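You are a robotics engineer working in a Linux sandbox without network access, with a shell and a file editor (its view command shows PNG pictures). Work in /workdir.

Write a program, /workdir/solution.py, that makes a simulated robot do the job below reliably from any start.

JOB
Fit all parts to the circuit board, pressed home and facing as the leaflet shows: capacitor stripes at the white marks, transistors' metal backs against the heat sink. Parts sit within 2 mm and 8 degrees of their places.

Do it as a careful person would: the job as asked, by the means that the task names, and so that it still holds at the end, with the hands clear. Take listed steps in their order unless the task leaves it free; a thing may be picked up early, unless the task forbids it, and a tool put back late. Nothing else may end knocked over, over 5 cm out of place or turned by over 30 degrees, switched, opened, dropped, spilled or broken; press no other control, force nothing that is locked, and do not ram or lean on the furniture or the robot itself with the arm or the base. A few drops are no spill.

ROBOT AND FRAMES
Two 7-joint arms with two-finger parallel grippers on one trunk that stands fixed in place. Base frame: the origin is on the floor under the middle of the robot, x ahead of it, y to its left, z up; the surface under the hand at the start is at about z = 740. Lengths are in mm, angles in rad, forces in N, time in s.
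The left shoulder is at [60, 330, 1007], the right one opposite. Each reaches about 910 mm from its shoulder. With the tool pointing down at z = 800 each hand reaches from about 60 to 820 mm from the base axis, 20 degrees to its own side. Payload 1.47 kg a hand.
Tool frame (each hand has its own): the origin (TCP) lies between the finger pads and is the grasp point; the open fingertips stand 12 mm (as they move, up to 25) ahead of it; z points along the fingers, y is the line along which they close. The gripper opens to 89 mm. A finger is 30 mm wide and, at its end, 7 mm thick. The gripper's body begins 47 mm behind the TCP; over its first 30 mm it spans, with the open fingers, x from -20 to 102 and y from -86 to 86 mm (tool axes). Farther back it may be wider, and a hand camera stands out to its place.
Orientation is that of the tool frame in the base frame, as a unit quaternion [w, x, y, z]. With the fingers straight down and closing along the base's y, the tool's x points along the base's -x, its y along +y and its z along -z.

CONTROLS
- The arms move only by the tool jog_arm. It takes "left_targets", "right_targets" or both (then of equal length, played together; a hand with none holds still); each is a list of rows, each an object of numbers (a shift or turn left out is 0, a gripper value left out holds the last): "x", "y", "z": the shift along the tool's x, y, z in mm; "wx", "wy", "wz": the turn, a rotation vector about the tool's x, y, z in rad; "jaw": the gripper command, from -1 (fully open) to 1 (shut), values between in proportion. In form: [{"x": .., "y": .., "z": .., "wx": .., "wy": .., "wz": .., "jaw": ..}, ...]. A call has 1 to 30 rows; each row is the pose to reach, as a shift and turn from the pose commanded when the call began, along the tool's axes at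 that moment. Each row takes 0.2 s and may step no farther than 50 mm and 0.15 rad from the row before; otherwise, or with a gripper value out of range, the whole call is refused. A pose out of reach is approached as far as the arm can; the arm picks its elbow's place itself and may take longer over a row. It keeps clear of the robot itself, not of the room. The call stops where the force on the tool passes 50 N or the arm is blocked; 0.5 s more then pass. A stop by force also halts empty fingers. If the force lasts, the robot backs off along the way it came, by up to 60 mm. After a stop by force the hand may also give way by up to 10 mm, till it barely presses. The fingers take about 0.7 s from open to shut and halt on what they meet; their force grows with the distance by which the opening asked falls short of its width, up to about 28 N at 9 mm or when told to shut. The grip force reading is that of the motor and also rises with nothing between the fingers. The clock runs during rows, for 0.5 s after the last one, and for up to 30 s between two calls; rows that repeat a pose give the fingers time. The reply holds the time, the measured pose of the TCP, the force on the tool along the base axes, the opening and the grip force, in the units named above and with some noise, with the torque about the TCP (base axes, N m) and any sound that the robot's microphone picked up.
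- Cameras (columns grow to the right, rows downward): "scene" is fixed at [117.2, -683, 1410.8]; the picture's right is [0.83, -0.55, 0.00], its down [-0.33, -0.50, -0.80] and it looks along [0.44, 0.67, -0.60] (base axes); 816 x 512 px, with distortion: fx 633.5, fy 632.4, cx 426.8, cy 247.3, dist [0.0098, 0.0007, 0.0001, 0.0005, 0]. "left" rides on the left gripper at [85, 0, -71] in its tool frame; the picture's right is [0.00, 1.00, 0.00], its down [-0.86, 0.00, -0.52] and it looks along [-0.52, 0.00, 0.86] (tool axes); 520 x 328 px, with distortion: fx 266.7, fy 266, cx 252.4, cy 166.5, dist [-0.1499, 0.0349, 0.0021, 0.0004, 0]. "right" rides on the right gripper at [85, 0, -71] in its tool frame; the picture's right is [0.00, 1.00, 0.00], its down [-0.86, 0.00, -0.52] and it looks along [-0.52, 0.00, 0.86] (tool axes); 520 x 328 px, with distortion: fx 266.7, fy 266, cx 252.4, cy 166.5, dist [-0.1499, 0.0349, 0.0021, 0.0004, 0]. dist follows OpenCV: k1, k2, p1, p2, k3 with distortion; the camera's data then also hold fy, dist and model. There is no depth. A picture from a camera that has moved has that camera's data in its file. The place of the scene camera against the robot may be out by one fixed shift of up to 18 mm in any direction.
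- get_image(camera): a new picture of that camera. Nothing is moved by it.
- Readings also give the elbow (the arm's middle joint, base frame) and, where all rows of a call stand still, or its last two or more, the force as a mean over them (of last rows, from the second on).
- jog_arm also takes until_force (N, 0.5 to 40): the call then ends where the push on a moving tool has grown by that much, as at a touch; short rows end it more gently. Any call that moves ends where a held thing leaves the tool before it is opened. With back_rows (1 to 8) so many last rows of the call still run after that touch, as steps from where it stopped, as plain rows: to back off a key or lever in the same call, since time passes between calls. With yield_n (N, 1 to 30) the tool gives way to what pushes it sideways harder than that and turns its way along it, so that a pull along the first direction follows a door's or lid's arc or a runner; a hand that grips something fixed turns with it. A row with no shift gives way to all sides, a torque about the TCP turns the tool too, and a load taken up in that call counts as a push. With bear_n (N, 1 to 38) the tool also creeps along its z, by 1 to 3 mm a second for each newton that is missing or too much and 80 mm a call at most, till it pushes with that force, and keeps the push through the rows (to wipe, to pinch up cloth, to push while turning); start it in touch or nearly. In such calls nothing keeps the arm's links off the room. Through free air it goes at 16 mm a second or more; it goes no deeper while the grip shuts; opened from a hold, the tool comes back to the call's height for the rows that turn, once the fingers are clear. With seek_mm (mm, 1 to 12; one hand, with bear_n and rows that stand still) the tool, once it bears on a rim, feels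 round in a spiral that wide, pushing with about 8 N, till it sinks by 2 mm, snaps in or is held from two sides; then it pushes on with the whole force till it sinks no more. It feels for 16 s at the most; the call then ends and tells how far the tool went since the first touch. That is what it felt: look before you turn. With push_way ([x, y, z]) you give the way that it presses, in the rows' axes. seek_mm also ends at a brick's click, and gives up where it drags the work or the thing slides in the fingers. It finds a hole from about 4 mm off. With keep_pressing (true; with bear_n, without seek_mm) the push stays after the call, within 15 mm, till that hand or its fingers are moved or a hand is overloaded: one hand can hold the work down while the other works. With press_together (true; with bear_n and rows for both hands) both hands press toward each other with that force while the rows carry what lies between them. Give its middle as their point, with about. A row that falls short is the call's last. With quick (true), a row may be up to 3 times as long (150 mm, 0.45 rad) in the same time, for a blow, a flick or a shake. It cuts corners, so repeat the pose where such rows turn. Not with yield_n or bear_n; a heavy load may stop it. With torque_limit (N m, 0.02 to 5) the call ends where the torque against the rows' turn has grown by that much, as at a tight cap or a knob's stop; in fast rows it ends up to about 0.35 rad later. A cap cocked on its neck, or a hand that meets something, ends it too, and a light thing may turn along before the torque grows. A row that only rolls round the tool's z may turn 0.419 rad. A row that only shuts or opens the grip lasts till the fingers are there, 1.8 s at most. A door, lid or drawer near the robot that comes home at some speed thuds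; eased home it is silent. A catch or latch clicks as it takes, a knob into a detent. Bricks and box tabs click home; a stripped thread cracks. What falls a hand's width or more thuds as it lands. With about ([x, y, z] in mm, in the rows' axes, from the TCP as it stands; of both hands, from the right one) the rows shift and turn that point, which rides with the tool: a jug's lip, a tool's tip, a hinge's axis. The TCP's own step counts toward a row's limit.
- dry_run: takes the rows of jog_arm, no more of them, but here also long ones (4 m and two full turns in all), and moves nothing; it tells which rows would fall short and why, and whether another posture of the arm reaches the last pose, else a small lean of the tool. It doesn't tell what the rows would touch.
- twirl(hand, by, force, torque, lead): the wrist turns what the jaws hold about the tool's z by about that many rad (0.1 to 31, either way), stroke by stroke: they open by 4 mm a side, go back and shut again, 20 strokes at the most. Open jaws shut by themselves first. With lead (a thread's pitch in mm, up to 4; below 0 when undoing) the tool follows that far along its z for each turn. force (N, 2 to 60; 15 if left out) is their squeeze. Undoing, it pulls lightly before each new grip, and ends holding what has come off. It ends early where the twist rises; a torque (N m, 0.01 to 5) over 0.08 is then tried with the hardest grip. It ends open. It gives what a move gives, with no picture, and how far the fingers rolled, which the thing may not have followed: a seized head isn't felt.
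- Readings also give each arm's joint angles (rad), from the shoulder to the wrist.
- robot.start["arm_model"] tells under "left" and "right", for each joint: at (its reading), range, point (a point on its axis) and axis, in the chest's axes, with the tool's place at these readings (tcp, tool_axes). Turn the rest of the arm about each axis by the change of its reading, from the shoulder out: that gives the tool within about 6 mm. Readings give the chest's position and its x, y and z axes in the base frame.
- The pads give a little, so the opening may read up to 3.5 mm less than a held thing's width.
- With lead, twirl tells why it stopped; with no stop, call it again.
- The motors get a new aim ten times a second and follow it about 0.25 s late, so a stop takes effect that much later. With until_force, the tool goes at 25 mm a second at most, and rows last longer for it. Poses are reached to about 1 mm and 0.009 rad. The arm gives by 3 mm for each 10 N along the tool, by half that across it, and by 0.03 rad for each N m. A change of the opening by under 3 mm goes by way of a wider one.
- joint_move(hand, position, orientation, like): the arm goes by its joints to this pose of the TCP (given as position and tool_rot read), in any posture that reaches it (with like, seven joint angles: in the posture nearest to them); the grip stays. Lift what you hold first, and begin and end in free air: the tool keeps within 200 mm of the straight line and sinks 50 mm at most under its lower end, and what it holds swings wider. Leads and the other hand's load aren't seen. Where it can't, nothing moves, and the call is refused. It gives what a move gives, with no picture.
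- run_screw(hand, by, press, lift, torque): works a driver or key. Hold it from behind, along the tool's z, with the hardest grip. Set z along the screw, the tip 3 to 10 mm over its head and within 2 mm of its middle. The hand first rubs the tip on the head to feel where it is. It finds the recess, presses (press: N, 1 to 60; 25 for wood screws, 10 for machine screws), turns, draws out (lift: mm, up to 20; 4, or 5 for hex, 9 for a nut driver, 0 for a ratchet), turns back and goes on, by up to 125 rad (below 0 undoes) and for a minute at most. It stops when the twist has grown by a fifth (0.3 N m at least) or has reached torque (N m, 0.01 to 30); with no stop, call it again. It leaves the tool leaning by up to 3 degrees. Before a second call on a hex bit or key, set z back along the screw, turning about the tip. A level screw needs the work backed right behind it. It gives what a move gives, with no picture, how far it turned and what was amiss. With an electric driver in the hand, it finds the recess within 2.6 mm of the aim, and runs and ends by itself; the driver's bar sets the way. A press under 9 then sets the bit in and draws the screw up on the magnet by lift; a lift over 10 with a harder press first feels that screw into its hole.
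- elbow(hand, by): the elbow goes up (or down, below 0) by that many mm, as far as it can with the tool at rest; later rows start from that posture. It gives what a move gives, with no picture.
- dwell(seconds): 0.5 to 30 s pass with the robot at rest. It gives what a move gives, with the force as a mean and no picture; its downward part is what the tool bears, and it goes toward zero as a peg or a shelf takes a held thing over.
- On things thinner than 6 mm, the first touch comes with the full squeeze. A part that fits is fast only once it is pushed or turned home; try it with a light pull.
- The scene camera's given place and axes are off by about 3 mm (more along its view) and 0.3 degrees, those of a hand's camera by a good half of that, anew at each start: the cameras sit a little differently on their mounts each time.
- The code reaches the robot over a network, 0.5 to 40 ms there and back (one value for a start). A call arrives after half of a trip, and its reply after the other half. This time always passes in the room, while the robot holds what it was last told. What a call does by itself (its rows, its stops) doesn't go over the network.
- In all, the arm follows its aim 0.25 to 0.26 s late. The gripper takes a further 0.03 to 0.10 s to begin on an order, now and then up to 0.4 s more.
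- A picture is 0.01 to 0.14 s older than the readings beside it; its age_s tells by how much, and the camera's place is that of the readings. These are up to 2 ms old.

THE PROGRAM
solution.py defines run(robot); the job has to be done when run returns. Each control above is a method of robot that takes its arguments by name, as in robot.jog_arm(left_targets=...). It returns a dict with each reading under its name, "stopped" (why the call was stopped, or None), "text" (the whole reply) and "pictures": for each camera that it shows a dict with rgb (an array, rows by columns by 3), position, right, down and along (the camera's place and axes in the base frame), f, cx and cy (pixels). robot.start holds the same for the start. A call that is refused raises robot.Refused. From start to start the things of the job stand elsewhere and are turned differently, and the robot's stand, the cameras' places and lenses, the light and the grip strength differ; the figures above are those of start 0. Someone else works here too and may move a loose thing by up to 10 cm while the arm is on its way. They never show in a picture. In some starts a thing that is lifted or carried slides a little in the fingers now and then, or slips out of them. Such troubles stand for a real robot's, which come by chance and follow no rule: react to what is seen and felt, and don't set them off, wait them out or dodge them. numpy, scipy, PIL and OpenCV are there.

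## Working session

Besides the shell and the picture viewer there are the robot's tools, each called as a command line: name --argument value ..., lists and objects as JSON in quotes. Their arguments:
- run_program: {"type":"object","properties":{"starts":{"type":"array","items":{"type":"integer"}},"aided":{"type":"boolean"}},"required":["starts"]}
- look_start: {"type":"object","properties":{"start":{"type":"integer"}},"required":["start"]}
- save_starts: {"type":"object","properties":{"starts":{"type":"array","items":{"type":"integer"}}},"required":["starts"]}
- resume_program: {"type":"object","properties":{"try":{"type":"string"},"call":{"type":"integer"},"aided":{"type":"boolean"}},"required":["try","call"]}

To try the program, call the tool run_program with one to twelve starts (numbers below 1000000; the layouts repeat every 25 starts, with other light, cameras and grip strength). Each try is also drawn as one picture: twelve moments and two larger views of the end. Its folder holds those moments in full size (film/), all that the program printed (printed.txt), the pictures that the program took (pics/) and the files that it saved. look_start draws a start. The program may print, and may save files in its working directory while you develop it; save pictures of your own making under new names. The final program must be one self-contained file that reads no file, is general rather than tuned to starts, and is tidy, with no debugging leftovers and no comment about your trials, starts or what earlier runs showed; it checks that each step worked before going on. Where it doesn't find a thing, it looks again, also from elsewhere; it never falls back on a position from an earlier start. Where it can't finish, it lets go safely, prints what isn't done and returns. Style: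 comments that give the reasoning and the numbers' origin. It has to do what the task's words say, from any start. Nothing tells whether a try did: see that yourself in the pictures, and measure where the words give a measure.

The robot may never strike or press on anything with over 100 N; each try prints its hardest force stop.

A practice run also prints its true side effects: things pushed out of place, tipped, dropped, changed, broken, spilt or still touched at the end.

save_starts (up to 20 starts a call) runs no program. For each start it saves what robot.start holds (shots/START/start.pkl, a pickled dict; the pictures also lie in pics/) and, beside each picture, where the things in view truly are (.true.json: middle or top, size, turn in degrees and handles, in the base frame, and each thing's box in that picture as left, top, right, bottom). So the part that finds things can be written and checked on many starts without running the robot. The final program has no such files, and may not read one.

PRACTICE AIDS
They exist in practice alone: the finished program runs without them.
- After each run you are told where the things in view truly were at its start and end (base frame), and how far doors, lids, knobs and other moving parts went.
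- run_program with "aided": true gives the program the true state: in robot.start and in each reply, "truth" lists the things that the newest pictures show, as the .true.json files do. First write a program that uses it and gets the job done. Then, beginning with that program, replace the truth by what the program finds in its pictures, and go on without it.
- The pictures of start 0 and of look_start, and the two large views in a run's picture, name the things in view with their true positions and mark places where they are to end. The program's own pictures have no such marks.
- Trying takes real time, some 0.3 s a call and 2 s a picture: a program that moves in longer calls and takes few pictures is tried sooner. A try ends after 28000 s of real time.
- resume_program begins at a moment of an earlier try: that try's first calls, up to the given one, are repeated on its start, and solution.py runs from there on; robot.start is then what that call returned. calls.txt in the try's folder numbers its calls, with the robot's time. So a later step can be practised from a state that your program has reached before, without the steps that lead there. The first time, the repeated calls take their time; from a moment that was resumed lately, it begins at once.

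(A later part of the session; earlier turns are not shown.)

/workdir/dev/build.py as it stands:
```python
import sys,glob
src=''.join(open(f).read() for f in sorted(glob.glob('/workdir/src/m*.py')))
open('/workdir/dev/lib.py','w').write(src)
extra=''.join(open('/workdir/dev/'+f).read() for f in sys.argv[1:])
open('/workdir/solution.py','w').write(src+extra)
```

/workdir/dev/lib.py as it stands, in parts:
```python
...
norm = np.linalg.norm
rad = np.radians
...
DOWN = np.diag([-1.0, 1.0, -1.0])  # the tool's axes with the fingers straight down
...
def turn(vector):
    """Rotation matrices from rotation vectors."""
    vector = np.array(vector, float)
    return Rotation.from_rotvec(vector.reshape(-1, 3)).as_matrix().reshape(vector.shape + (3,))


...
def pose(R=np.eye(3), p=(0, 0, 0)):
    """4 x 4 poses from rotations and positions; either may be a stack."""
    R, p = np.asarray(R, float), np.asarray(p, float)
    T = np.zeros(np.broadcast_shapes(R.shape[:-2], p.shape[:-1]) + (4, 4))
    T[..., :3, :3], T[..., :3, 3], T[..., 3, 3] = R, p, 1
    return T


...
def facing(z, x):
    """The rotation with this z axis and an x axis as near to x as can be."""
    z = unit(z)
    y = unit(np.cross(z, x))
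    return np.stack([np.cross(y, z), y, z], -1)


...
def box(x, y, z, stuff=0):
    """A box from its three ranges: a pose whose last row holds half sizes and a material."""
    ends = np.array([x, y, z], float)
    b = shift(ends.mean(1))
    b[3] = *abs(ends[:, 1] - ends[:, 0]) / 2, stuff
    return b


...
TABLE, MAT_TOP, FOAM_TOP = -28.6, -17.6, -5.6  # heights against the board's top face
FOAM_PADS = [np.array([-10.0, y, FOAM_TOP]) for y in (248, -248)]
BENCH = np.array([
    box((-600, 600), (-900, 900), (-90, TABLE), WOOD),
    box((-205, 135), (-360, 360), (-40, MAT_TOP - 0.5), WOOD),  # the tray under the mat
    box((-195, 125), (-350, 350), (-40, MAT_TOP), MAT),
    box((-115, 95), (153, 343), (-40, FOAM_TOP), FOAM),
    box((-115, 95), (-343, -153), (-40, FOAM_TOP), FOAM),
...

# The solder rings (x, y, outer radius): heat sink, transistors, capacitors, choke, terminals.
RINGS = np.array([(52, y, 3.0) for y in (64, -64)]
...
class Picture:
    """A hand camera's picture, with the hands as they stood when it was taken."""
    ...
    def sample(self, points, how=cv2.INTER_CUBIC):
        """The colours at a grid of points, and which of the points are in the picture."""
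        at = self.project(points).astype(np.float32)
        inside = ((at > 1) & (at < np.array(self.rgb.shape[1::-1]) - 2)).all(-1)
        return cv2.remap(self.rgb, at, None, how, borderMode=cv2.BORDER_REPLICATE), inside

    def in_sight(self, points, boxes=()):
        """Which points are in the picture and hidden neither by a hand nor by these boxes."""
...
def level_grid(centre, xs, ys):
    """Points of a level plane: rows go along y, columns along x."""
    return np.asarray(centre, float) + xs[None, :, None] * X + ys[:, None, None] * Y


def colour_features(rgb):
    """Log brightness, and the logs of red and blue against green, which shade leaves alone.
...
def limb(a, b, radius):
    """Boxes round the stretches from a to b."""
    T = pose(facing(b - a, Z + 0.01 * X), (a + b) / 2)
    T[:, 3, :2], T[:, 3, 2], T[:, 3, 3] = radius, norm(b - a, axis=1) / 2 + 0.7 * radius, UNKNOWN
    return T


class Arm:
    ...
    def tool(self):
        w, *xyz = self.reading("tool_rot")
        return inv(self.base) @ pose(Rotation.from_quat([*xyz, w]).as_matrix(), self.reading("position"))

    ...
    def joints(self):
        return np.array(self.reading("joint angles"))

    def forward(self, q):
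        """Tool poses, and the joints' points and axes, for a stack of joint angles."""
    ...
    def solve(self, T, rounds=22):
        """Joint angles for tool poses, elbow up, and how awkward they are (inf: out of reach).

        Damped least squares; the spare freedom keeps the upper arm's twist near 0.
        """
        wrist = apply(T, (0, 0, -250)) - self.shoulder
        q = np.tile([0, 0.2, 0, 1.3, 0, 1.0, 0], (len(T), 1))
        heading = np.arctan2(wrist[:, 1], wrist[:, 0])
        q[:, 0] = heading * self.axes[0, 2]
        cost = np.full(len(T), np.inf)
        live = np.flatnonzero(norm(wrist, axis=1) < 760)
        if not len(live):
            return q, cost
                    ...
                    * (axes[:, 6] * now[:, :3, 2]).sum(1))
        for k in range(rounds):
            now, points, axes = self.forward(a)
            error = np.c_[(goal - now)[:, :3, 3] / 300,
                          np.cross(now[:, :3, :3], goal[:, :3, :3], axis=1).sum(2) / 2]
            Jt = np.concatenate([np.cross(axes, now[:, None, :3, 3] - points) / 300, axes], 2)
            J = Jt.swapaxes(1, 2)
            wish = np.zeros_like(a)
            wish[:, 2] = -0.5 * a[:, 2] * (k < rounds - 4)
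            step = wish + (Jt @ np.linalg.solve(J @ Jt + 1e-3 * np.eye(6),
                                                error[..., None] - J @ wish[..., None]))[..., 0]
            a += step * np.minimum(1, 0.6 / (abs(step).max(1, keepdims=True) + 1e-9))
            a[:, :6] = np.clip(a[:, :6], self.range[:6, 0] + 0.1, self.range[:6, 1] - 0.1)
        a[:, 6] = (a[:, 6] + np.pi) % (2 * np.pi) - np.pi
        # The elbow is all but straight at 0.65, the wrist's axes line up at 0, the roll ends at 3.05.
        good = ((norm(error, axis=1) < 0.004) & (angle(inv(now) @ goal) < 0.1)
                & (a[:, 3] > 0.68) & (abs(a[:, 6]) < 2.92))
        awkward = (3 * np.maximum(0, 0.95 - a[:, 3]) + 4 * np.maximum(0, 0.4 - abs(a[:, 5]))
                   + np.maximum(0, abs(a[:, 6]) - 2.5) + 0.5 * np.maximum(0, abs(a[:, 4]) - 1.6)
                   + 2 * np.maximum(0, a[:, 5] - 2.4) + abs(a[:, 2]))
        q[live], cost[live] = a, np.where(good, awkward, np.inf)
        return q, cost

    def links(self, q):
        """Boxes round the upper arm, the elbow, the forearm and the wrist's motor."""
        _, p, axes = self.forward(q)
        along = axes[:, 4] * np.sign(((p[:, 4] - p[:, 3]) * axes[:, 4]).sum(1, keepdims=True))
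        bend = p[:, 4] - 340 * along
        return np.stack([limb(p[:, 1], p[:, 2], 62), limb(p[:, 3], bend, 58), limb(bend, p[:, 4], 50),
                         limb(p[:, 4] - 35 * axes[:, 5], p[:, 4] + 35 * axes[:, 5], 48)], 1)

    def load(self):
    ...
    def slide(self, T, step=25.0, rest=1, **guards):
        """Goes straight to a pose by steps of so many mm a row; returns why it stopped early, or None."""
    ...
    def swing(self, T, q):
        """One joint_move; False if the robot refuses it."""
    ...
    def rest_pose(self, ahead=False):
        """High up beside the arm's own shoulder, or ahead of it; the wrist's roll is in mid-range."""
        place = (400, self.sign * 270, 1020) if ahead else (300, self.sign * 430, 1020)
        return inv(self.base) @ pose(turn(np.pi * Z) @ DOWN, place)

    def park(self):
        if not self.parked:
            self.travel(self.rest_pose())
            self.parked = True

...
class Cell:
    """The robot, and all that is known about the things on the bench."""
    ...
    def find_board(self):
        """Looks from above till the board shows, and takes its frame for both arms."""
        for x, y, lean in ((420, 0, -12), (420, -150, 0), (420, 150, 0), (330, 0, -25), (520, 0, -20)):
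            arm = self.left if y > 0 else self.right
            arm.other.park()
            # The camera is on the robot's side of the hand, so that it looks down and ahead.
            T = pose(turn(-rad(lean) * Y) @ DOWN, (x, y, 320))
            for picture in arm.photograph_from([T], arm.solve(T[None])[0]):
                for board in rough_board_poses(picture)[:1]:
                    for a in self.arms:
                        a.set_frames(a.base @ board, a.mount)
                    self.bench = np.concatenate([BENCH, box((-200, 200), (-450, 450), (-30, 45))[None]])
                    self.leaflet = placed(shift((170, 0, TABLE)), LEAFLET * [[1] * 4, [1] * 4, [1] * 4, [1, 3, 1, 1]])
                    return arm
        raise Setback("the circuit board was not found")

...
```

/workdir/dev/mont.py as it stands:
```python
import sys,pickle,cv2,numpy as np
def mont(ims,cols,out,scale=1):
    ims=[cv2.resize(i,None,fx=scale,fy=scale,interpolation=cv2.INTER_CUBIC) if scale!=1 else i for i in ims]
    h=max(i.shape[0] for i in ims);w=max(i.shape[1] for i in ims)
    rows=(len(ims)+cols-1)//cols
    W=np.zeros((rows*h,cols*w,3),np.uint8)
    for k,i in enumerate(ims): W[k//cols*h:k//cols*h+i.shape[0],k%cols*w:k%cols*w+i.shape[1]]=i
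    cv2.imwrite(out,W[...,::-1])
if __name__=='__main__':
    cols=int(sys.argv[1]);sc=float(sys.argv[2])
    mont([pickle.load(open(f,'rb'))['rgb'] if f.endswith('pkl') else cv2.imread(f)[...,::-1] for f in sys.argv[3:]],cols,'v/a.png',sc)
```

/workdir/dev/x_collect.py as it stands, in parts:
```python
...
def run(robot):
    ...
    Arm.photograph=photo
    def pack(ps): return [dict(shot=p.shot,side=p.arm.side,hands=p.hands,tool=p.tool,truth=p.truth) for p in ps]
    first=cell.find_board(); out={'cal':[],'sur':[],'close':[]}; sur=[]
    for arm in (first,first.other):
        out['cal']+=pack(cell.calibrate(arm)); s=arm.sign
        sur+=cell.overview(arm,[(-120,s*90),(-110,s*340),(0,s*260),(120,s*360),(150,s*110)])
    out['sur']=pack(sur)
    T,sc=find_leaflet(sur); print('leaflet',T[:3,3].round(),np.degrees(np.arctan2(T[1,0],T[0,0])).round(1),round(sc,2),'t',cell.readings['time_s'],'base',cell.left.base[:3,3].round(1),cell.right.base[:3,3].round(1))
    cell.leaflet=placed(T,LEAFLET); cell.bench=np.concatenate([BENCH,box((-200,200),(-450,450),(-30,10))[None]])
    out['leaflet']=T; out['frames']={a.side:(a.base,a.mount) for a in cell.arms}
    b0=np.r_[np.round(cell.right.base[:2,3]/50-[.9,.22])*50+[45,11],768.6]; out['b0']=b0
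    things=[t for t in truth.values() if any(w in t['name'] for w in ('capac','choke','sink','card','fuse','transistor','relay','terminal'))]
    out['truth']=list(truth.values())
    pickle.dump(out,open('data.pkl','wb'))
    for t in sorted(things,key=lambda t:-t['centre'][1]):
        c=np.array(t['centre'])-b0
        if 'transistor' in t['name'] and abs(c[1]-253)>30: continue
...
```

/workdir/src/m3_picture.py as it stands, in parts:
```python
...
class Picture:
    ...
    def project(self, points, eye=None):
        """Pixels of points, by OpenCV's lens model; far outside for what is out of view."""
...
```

View /workdir/v/a.png

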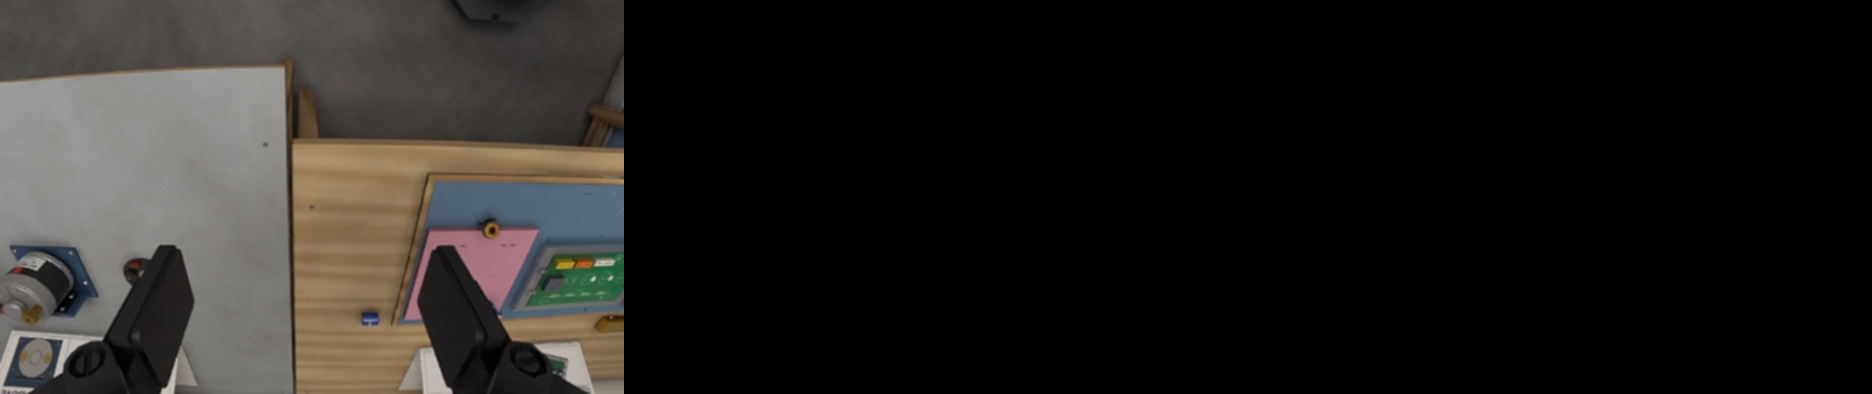

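```bash
cd /workdir; cat > dev/x_room.py <<'E'

import pickle
def run(robot):
    np.set_printoptions(suppress=True,precision=2,linewidth=170)
    cell=Cell(robot); a=cell.left; r=cell.right
    def look(arm,p,d,name):
        R=facing(d,-Z)@turn(rad(31.1)*Y); T=pose(R,np.array(p)-[0,0,768.6])
        for i in range(2): s=arm.slide(T)
        print(name,s,arm.tool[:3,3])
        pickle.dump(dict(robot.get_image(camera=arm.side)['pictures'][arm.side]),open(name+'.pkl','wb'))
    r.swing(pose(turn(-np.pi/2*Z)@DOWN@turn(np.pi*Z)@turn(np.pi*Z),(450,-400,330)),np.array([0,0,0,2,0,1.3,0.]))
    look(r,(450,-250,1150),(-0.1,1,0.1),'r0')
    look(r,(450,-200,1200),(-0.5,1,0.3),'r1')
    look(r,(650,-100,1200),(-0.5,1,0.3),'r2')
    look(r,(650,-100,1200),(0.4,1,0.3),'r3')
    look(r,(600,-250,1200),(1,0.1,0.3),'r4')
    look(r,(600,-400,1200),(0.6,-1,0.1),'r5')
E
python3 dev/build.py x_room.py
```

```text
(no output)
```

run_program --starts '[1]' --aided true

```text
start 1: the program ran to its end; ended at 29 s after 19 calls; force stops 0; side effects: none; picture: runs/011_start1/film.png
truly, at the start (base frame, mm): power transistor middle [640.0, 236.0, 771.0], turned -90.0 degrees; power transistor middle [640.0, 188.0, 771.0], turned -90.0 degrees; power transistor middle [640.0, 140.0, 771.0], turned 90.0 degrees; power transistor middle [640.0, 92.0, 771.0], turned -90.0 degrees; heat sink middle [813.0, 139.0, 750.0], turned -90.0 degrees; capacitor middle [705.0, -279.0, 776.0], turned -90.0 degrees; capacitor middle [705.0, -339.0, 776.0], turned 0.0 degrees; capacitor middle [748.0, -496.0, 752.0], turned 179.0 degrees; choke coil middle [522.0, -338.0, 766.0], turned 108.0 degrees; relay middle [765.0, -348.0, 768.0], turned -18.0 degrees; screw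 terminal middle [546.0, 32.0, 758.0], turned -111.0 degrees; screw terminal middle [471.0, 202.0, 758.0], turned -17.0 degrees; logic card middle [574.0, 96.0, 772.0], turned -90.0 degrees; orange blade fuse middle [756.0, -238.0, 755.0], turned 87.0 degrees; yellow blade fuse middle [501.0, -31.0, 755.0], turned -47.0 degrees
truly, at the end (base frame, mm): power transistor middle [640.0, 236.0, 771.0], turned -90.0 degrees; power transistor middle [640.0, 188.0, 771.0], turned -90.0 degrees; power transistor middle [640.0, 140.0, 771.0], turned 90.0 degrees; power transistor middle [640.0, 92.0, 771.0], turned -90.0 degrees; heat sink middle [813.0, 139.0, 750.0], turned -90.0 degrees; capacitor middle [705.0, -279.0, 776.0], turned -90.0 degrees; capacitor middle [705.0, -339.0, 776.0], turned 0.0 degrees; capacitor middle [748.0, -496.0, 752.0], turned 179.0 degrees; choke coil middle [522.0, -338.0, 766.0], turned 108.0 degrees; relay middle [765.0, -348.0, 768.0], turned -18.0 degrees; screw terminal middle [546.0, 32.0, 758.0], turned -111.0 degrees; screw terminal middle [471.0, 202.0, 758.0], turned -17.0 degrees; logic card middle [574.0, 96.0, 772.0], turned -90.0 degrees; orange blade fuse middle [756.0, -238.0, 755.0], turned 87.0 degrees; yellow blade fuse middle [501.0, -31.0, 755.0], turned -47.0 degrees
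r0 None [ 449.9 -250.   381.2]
r1 None [ 449.9 -200.5  431.7]
r2 None [ 618.4 -114.7  430.5]
r3 None [ 649.4 -100.1  431.7]
r4 None [ 599.8 -249.3  430.7]
r5 None [ 600.7 -400.1  431.8]
```

```bash
cd /workdir; python3 dev/mont.py 3 1.2 runs/011_start1/r?.pkl
```

```text
(no output)
```

View /workdir/v/a.png

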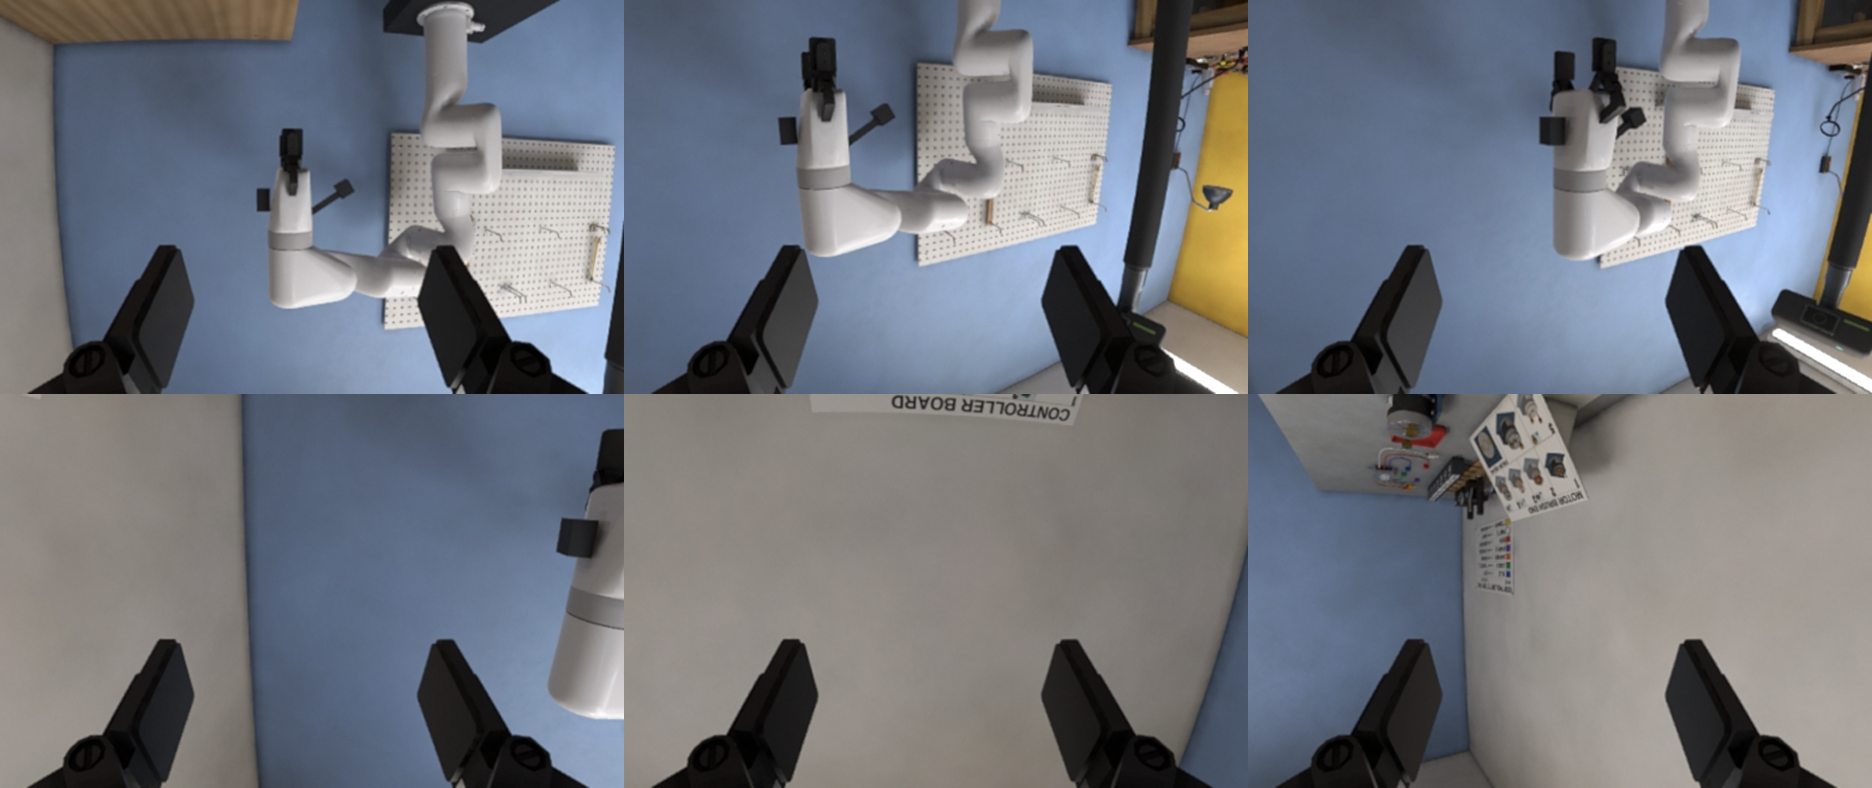

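```bash
cd /workdir; python3 - <<'E'
import re
def sub(f,a,b):
    s=open(f).read(); assert a in s,(f,a); open(f,'w').write(s.replace(a,b,1))
sub('src/m1_bench.py',"# The solder rings","""ROOM = np.array([
    box((-1500, 600), (625, 700), (-90, 900)), box((430, 600), (-900, 700), (-90, 900)),  # walls
    box((-1500, -440), (575, 700), (200, 900)),  # the hooks of the pegboard beside the left elbow
    box((-350, 600), (-1500, -760), (-90, 280))])  # the things on the next bench

# The solder rings""")
sub('src/m5_arm.py',"""        Damped least squares; the spare freedom keeps the upper arm's twist near 0.
""","""        Damped least squares. The spare freedom keeps the arm in one upright plane, except
        where the upper arm leans back: then it leans straight back, not out toward the wall.
""")
sub('src/m5_arm.py',"""            wish[:, 2] = -0.5 * a[:, 2] * (k < rounds - 4)
""","""            if k < rounds - 4:
                back = np.clip((0.15 - a[:, 1]) / 0.4, 0, 1) * (heading[live] * self.sign < 0)
                wish[:, 0], wish[:, 2] = -0.6 * back * a[:, 0], -0.6 * (1 - back) * a[:, 2]
""")
sub('src/m5_arm.py',"+ 2 * np.maximum(0, a[:, 5] - 2.4) + abs(a[:, 2]))","+ 2 * np.maximum(0, a[:, 5] - 2.4))")
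sub('src/m5_arm.py',"limb(p[:, 3], bend, 58), limb(bend, p[:, 4], 50),\n","limb(bend, p[:, 4], 50),\n                         limb(p[:, 3] - 85 * axes[:, 3], p[:, 3] + 85 * axes[:, 3], 50),\n")
sub('src/m5_arm.py',"(300, self.sign * 430, 1020)","(300, self.sign * 380, 1020)")
sub('src/m5_arm.py',"""    def park(self):""","""    def draw_elbow_in(self):
        \"\"\"Takes the posture that solve() prefers, with the tool where it is.\"\"\"
        q, cost = self.solve(self.tool[None])
        q[0, 6] = np.clip(self.joints[6] + (q[0, 6] - self.joints[6] + np.pi) % (2 * np.pi) - np.pi, -2.9, 2.9)
        T = self.forward(q)[0][0]
        if norm(T[:3, 3] - self.tool[:3, 3]) < 20:
            self.swing(T, q[0])

    def park(self):""")
sub('src/m6_cell.py',"self.bench = np.concatenate([BENCH, box","self.bench = np.concatenate([BENCH, ROOM, box")
sub('src/m6_cell.py',"""        for x, y, lean in (""","""        for arm in self.arms:
            arm.draw_elbow_in()
        for x, y, lean in (""")
sub('dev/x_collect.py',"np.concatenate([BENCH,box","np.concatenate([BENCH,ROOM,box")
E
python3 dev/build.py x_collect.py
cat > dev/ds.py <<'E'
import sys,pickle,time,glob; sys.path.insert(0,'/workdir/dev')
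from lib import *
from mont import mont
np.set_printoptions(suppress=True,precision=2,linewidth=170)
class A: pass
def load(f):
    d=pickle.load(open(f,'rb')); arms={}
    for s,(b,m) in d['frames'].items(): a=A(); a.base,a.mount,a.side=b,m,s; a.balance=np.zeros(3); arms[s]=a
    def mk(ps):
        o=[]
        for x in ps:
            p=Picture.__new__(Picture); p.arm=arms[x['side']]; p.shot=x['shot']; p.rgb=p.shot['rgb']; p.hands=x['hands']; p.tool=x['tool']
            axes=Rotation.from_matrix(np.c_[p.shot["right"],p.shot["down"],p.shot["along"]]); p.reported=pose(axes.as_matrix(),p.shot['position']); o.append(p)
        return o
    d['cal']=mk(d['cal']); d['sur']=mk(d['sur']); d['close']=[(t,mk(ps)) for t,ps in d['close']]; d['arms']=arms
    return d
FILES=sorted(glob.glob('/workdir/runs/0*/data.pkl'))
E
python3 - <<'E'
import sys; sys.path.insert(0,'/workdir/dev')
from ds import *
class R: pass
for s in (1,14,0,17):
    R.start=pickle.load(open(f'/workdir/shots/{s}/start.pkl','rb')); c=Cell(R); a=c.left
    q,cost=a.solve(a.tool[None]); print(a.joints,q,cost, [a.forward((a.joints+t*(q-a.joints)))[1][0,3,1].round() for t in (0,.1,.3,1)])
for f in FILES[:11]:
    d=load(f); o=[]
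    for side in ('left','right'):
        v={}
        for p in d['cal']+d['sur']:
            if p.arm.side!=side: continue
            for n,P in (('foam',np.r_[level_grid((-10,248,FOAM_TOP),np.arange(-90,90,10.),np.arange(-80,80,10.)),level_grid((-10,-248,FOAM_TOP),np.arange(-90,90,10.),np.arange(-80,80,10.))]),('mat',level_grid((-150,0,MAT_TOP),np.arange(-30,30,10.),np.arange(-300,300,10.))),('pcb',level_grid((0,0,0),np.arange(-30,60,10.),np.arange(-90,90,10.)))):
                ok=p.in_sight(P)
                if ok.sum()>60: v.setdefault(n,[]).append(np.median(colour_features(p.sample(P)[0][ok]),0))
        o.append(' '.join(f"{n}{np.median(x,0)}±{np.std(x,0)[0]:.2f}" for n,x in sorted(v.items())))
    print(f[-16:-9],o[0],'|',o[1])
E
```

```text
[ 0.68 -0.29 -0.25  2.06 -0.07  1.36 -2.68] [[ 0.   -0.3   0.34  2.06  0.1   1.36 -2.84]] [0.34] [np.float64(362.0), np.float64(358.0), np.float64(349.0), np.float64(313.0)]
[ 0.7  -0.22 -0.23  2.1  -0.05  1.25 -2.66] [[ 0.02 -0.23  0.38  2.1   0.09  1.26 -2.78]] [0.28] [np.float64(348.0), np.float64(345.0), np.float64(338.0), np.float64(311.0)]
[ 1.23 -0.54 -0.7   2.11 -0.34  1.46 -2.5 ] [[ 0.   -0.39  0.26  2.13  0.1   1.4  -2.92]] [inf] [np.float64(450.0), np.float64(441.0), np.float64(417.0), np.float64(317.0)]
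[ 1.62 -0.67 -1.14  2.09 -0.6   1.41 -2.45] [[ 0.02 -0.2   0.15  2.13  0.03  1.22 -2.98]] [inf] [np.float64(491.0), np.float64(481.0), np.float64(449.0), np.float64(322.0)]
_start0 foam[5.   0.38 0.02]±0.05 mat[ 4.84 -0.17  0.1 ]±0.06 pcb[ 4.33 -0.58 -0.47]±0.24 | foam[5.03 0.38 0.03]±0.04 mat[ 4.82 -0.16  0.1 ]±0.03 pcb[ 4.31 -0.56 -0.45]±0.25
start11 foam[5.03 0.36 0.05]±0.08 mat[ 4.83 -0.19  0.13]±0.07 pcb[ 4.44 -0.59 -0.44]±0.23 | foam[5.15 0.35 0.04]±0.05 mat[ 4.94 -0.19  0.12]±0.04 pcb[ 4.46 -0.58 -0.42]±0.23
start18 foam[4.9  0.34 0.02]±0.07 mat[ 4.69 -0.22  0.1 ]±0.06 pcb[ 4.27 -0.63 -0.46]±0.19 | foam[ 4.86  0.36 -0.02]±0.05 mat[ 4.64 -0.19  0.07]±0.04 pcb[ 4.08 -0.6  -0.48]±0.22
_start2 foam[5.05 0.39 0.02]±0.08 mat[ 4.84 -0.16  0.1 ]±0.05 pcb[ 4.43 -0.58 -0.47]±0.28 | foam[5.01 0.37 0.04]±0.05 mat[ 4.69 -0.18  0.12]±0.09 pcb[ 4.18 -0.66 -0.41]±0.16
start22 foam[5.08 0.35 0.08]±0.12 mat[ 4.96 -0.19  0.15]±0.05 pcb[ 4.42 -0.63 -0.42]±0.17 | foam[5.22 0.3  0.11]±0.08 mat[ 4.96 -0.25  0.19]±0.05 pcb[ 4.42 -0.69 -0.36]±0.07
start24 foam[4.92 0.3  0.05]±0.08 mat[ 4.87 -0.25  0.13]±0.06 pcb[ 4.36 -0.64 -0.43]±0.27 | foam[4.93 0.36 0.02]±0.07 mat[ 4.74 -0.2   0.11]±0.06 pcb[ 4.17 -0.66 -0.45]±0.16
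_start3 foam[5.26 0.32 0.08]±0.09 mat[ 5.02 -0.22  0.15]±0.04 pcb[ 4.52 -0.67 -0.42]±0.22 | foam[5.15 0.33 0.08]±0.04 mat[ 4.89 -0.21  0.16]±0.05 pcb[ 4.41 -0.61 -0.4 ]±0.23
_start4 foam[5.02 0.34 0.04]±0.09 mat[ 4.85 -0.2   0.12]±0.06 pcb[ 4.38 -0.62 -0.45]±0.24 | foam[5.12 0.36 0.01]±0.05 mat[ 4.85 -0.18  0.09]±0.05 pcb[ 4.37 -0.56 -0.47]±0.20
_start7 foam[5.2  0.36 0.05]±0.12 mat[ 5.01 -0.17  0.12]±0.05 pcb[ 4.55 -0.65 -0.44]±0.24 | foam[5.09 0.33 0.07]±0.06 mat[ 4.87 -0.2   0.15]±0.05 pcb[ 4.3  -0.68 -0.41]±0.16
_start8 foam[5.36 0.28 0.1 ]±0.07 mat[ 5.13 -0.26  0.17]±0.04 pcb[ 4.67 -0.68 -0.37]±0.24 | foam[5.11 0.31 0.08]±0.04 mat[ 4.87 -0.23  0.17]±0.03 pcb[ 4.33 -0.66 -0.38]±0.18
_start9 foam[5.   0.29 0.09]±0.09 mat[ 4.88 -0.25  0.18]±0.06 pcb[ 4.33 -0.67 -0.39]±0.28 | foam[5.01 0.36 0.05]±0.06 mat[ 4.77 -0.19  0.13]±0.02 pcb[ 4.21 -0.6  -0.43]±0.26
```

```bash
cd /workdir; cat >> src/m3_picture.py <<'E'


def colour_balance(pictures):
    """How a camera's colours are off, from the pink foam pads, which are large and plain."""
    steps = np.arange(-80, 81, 10.0)
    points = np.concatenate([level_grid(pad, steps, steps) for pad in FOAM_PADS])
    pink = np.concatenate([p.sample(points)[0][p.in_sight(points)] for p in pictures])
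    return np.median(colour_features(pink), 0) - (5.05, 0.34, 0.05)
E
python3 dev/build.py x_collect.py
python3 - <<'E'
s=open('/workdir/dev/ds.py').read()
s=s.replace("    return d\n","    for s,a in arms.items(): a.balance=colour_balance([p for p in d['sur'] if p.arm is a])\n    return d\n")
open('/workdir/dev/ds.py','w').write(s)
E
python3 - <<'E'
import sys; sys.path.insert(0,'/workdir/dev')
from ds import *
S={}; sinks=[]
for f in FILES:
    d=load(f)
    for t,ps in d['close']:
        c=np.array(t['centre'])-d['b0']
        for p in ps:
            F=colour_features(p.rgb)-p.arm.balance; u=p.project(c); yy,xx=np.mgrid[:328,:520]; r=np.hypot(xx-u[0],yy-u[1])
            S.setdefault(t['name'],[]).append(F[r<10])
            if 'sink' not in t['name']: S.setdefault('ring',[]).append(F[(r>34)&(r<44)][::3])
        if 'sink' in t['name']: sinks+=[p.rgb[40:290,100:420] for p in ps[:2]]
ims=[]
for k,v in S.items():
    v=np.concatenate(v); col=[]
    for i,(ri,j,rj) in enumerate((((-1.6,1.6),2,(-2.4,1.4)),)):
        H=np.histogram2d(-v[:,2],v[:,1],100,[(-1.4,2.4),(-1.9,1.9)])[0]; a=cv2.resize(np.log1p(H)/np.log1p(H.max())*255,(300,300),interpolation=0).astype(np.uint8)
        H=np.histogram2d(-v[:,0],v[:,2],(40,100),[(-5.6,-2.4),(-2.4,1.4)])[0]; b=cv2.resize(np.log1p(H)/np.log1p(H.max())*255,(300,120),interpolation=0).astype(np.uint8)
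        im=cv2.applyColorMap(np.r_[a,b],cv2.COLORMAP_JET)[...,::-1].copy()
        for g in (-1,0,1): cv2.line(im,(int(150+g*79),0),(int(150+g*79),300),(255,255,255)); cv2.line(im,(0,int((1.4+g)*79)),(300,int((1.4+g)*79)),(255,255,255))
        cv2.putText(im,k,(3,14),0,0.5,(255,255,255)); ims.append(im)
mont(ims,5,'v/a.png'); mont(sinks[:20],5,'v/b.png')
E
```

```text
(no output)
```

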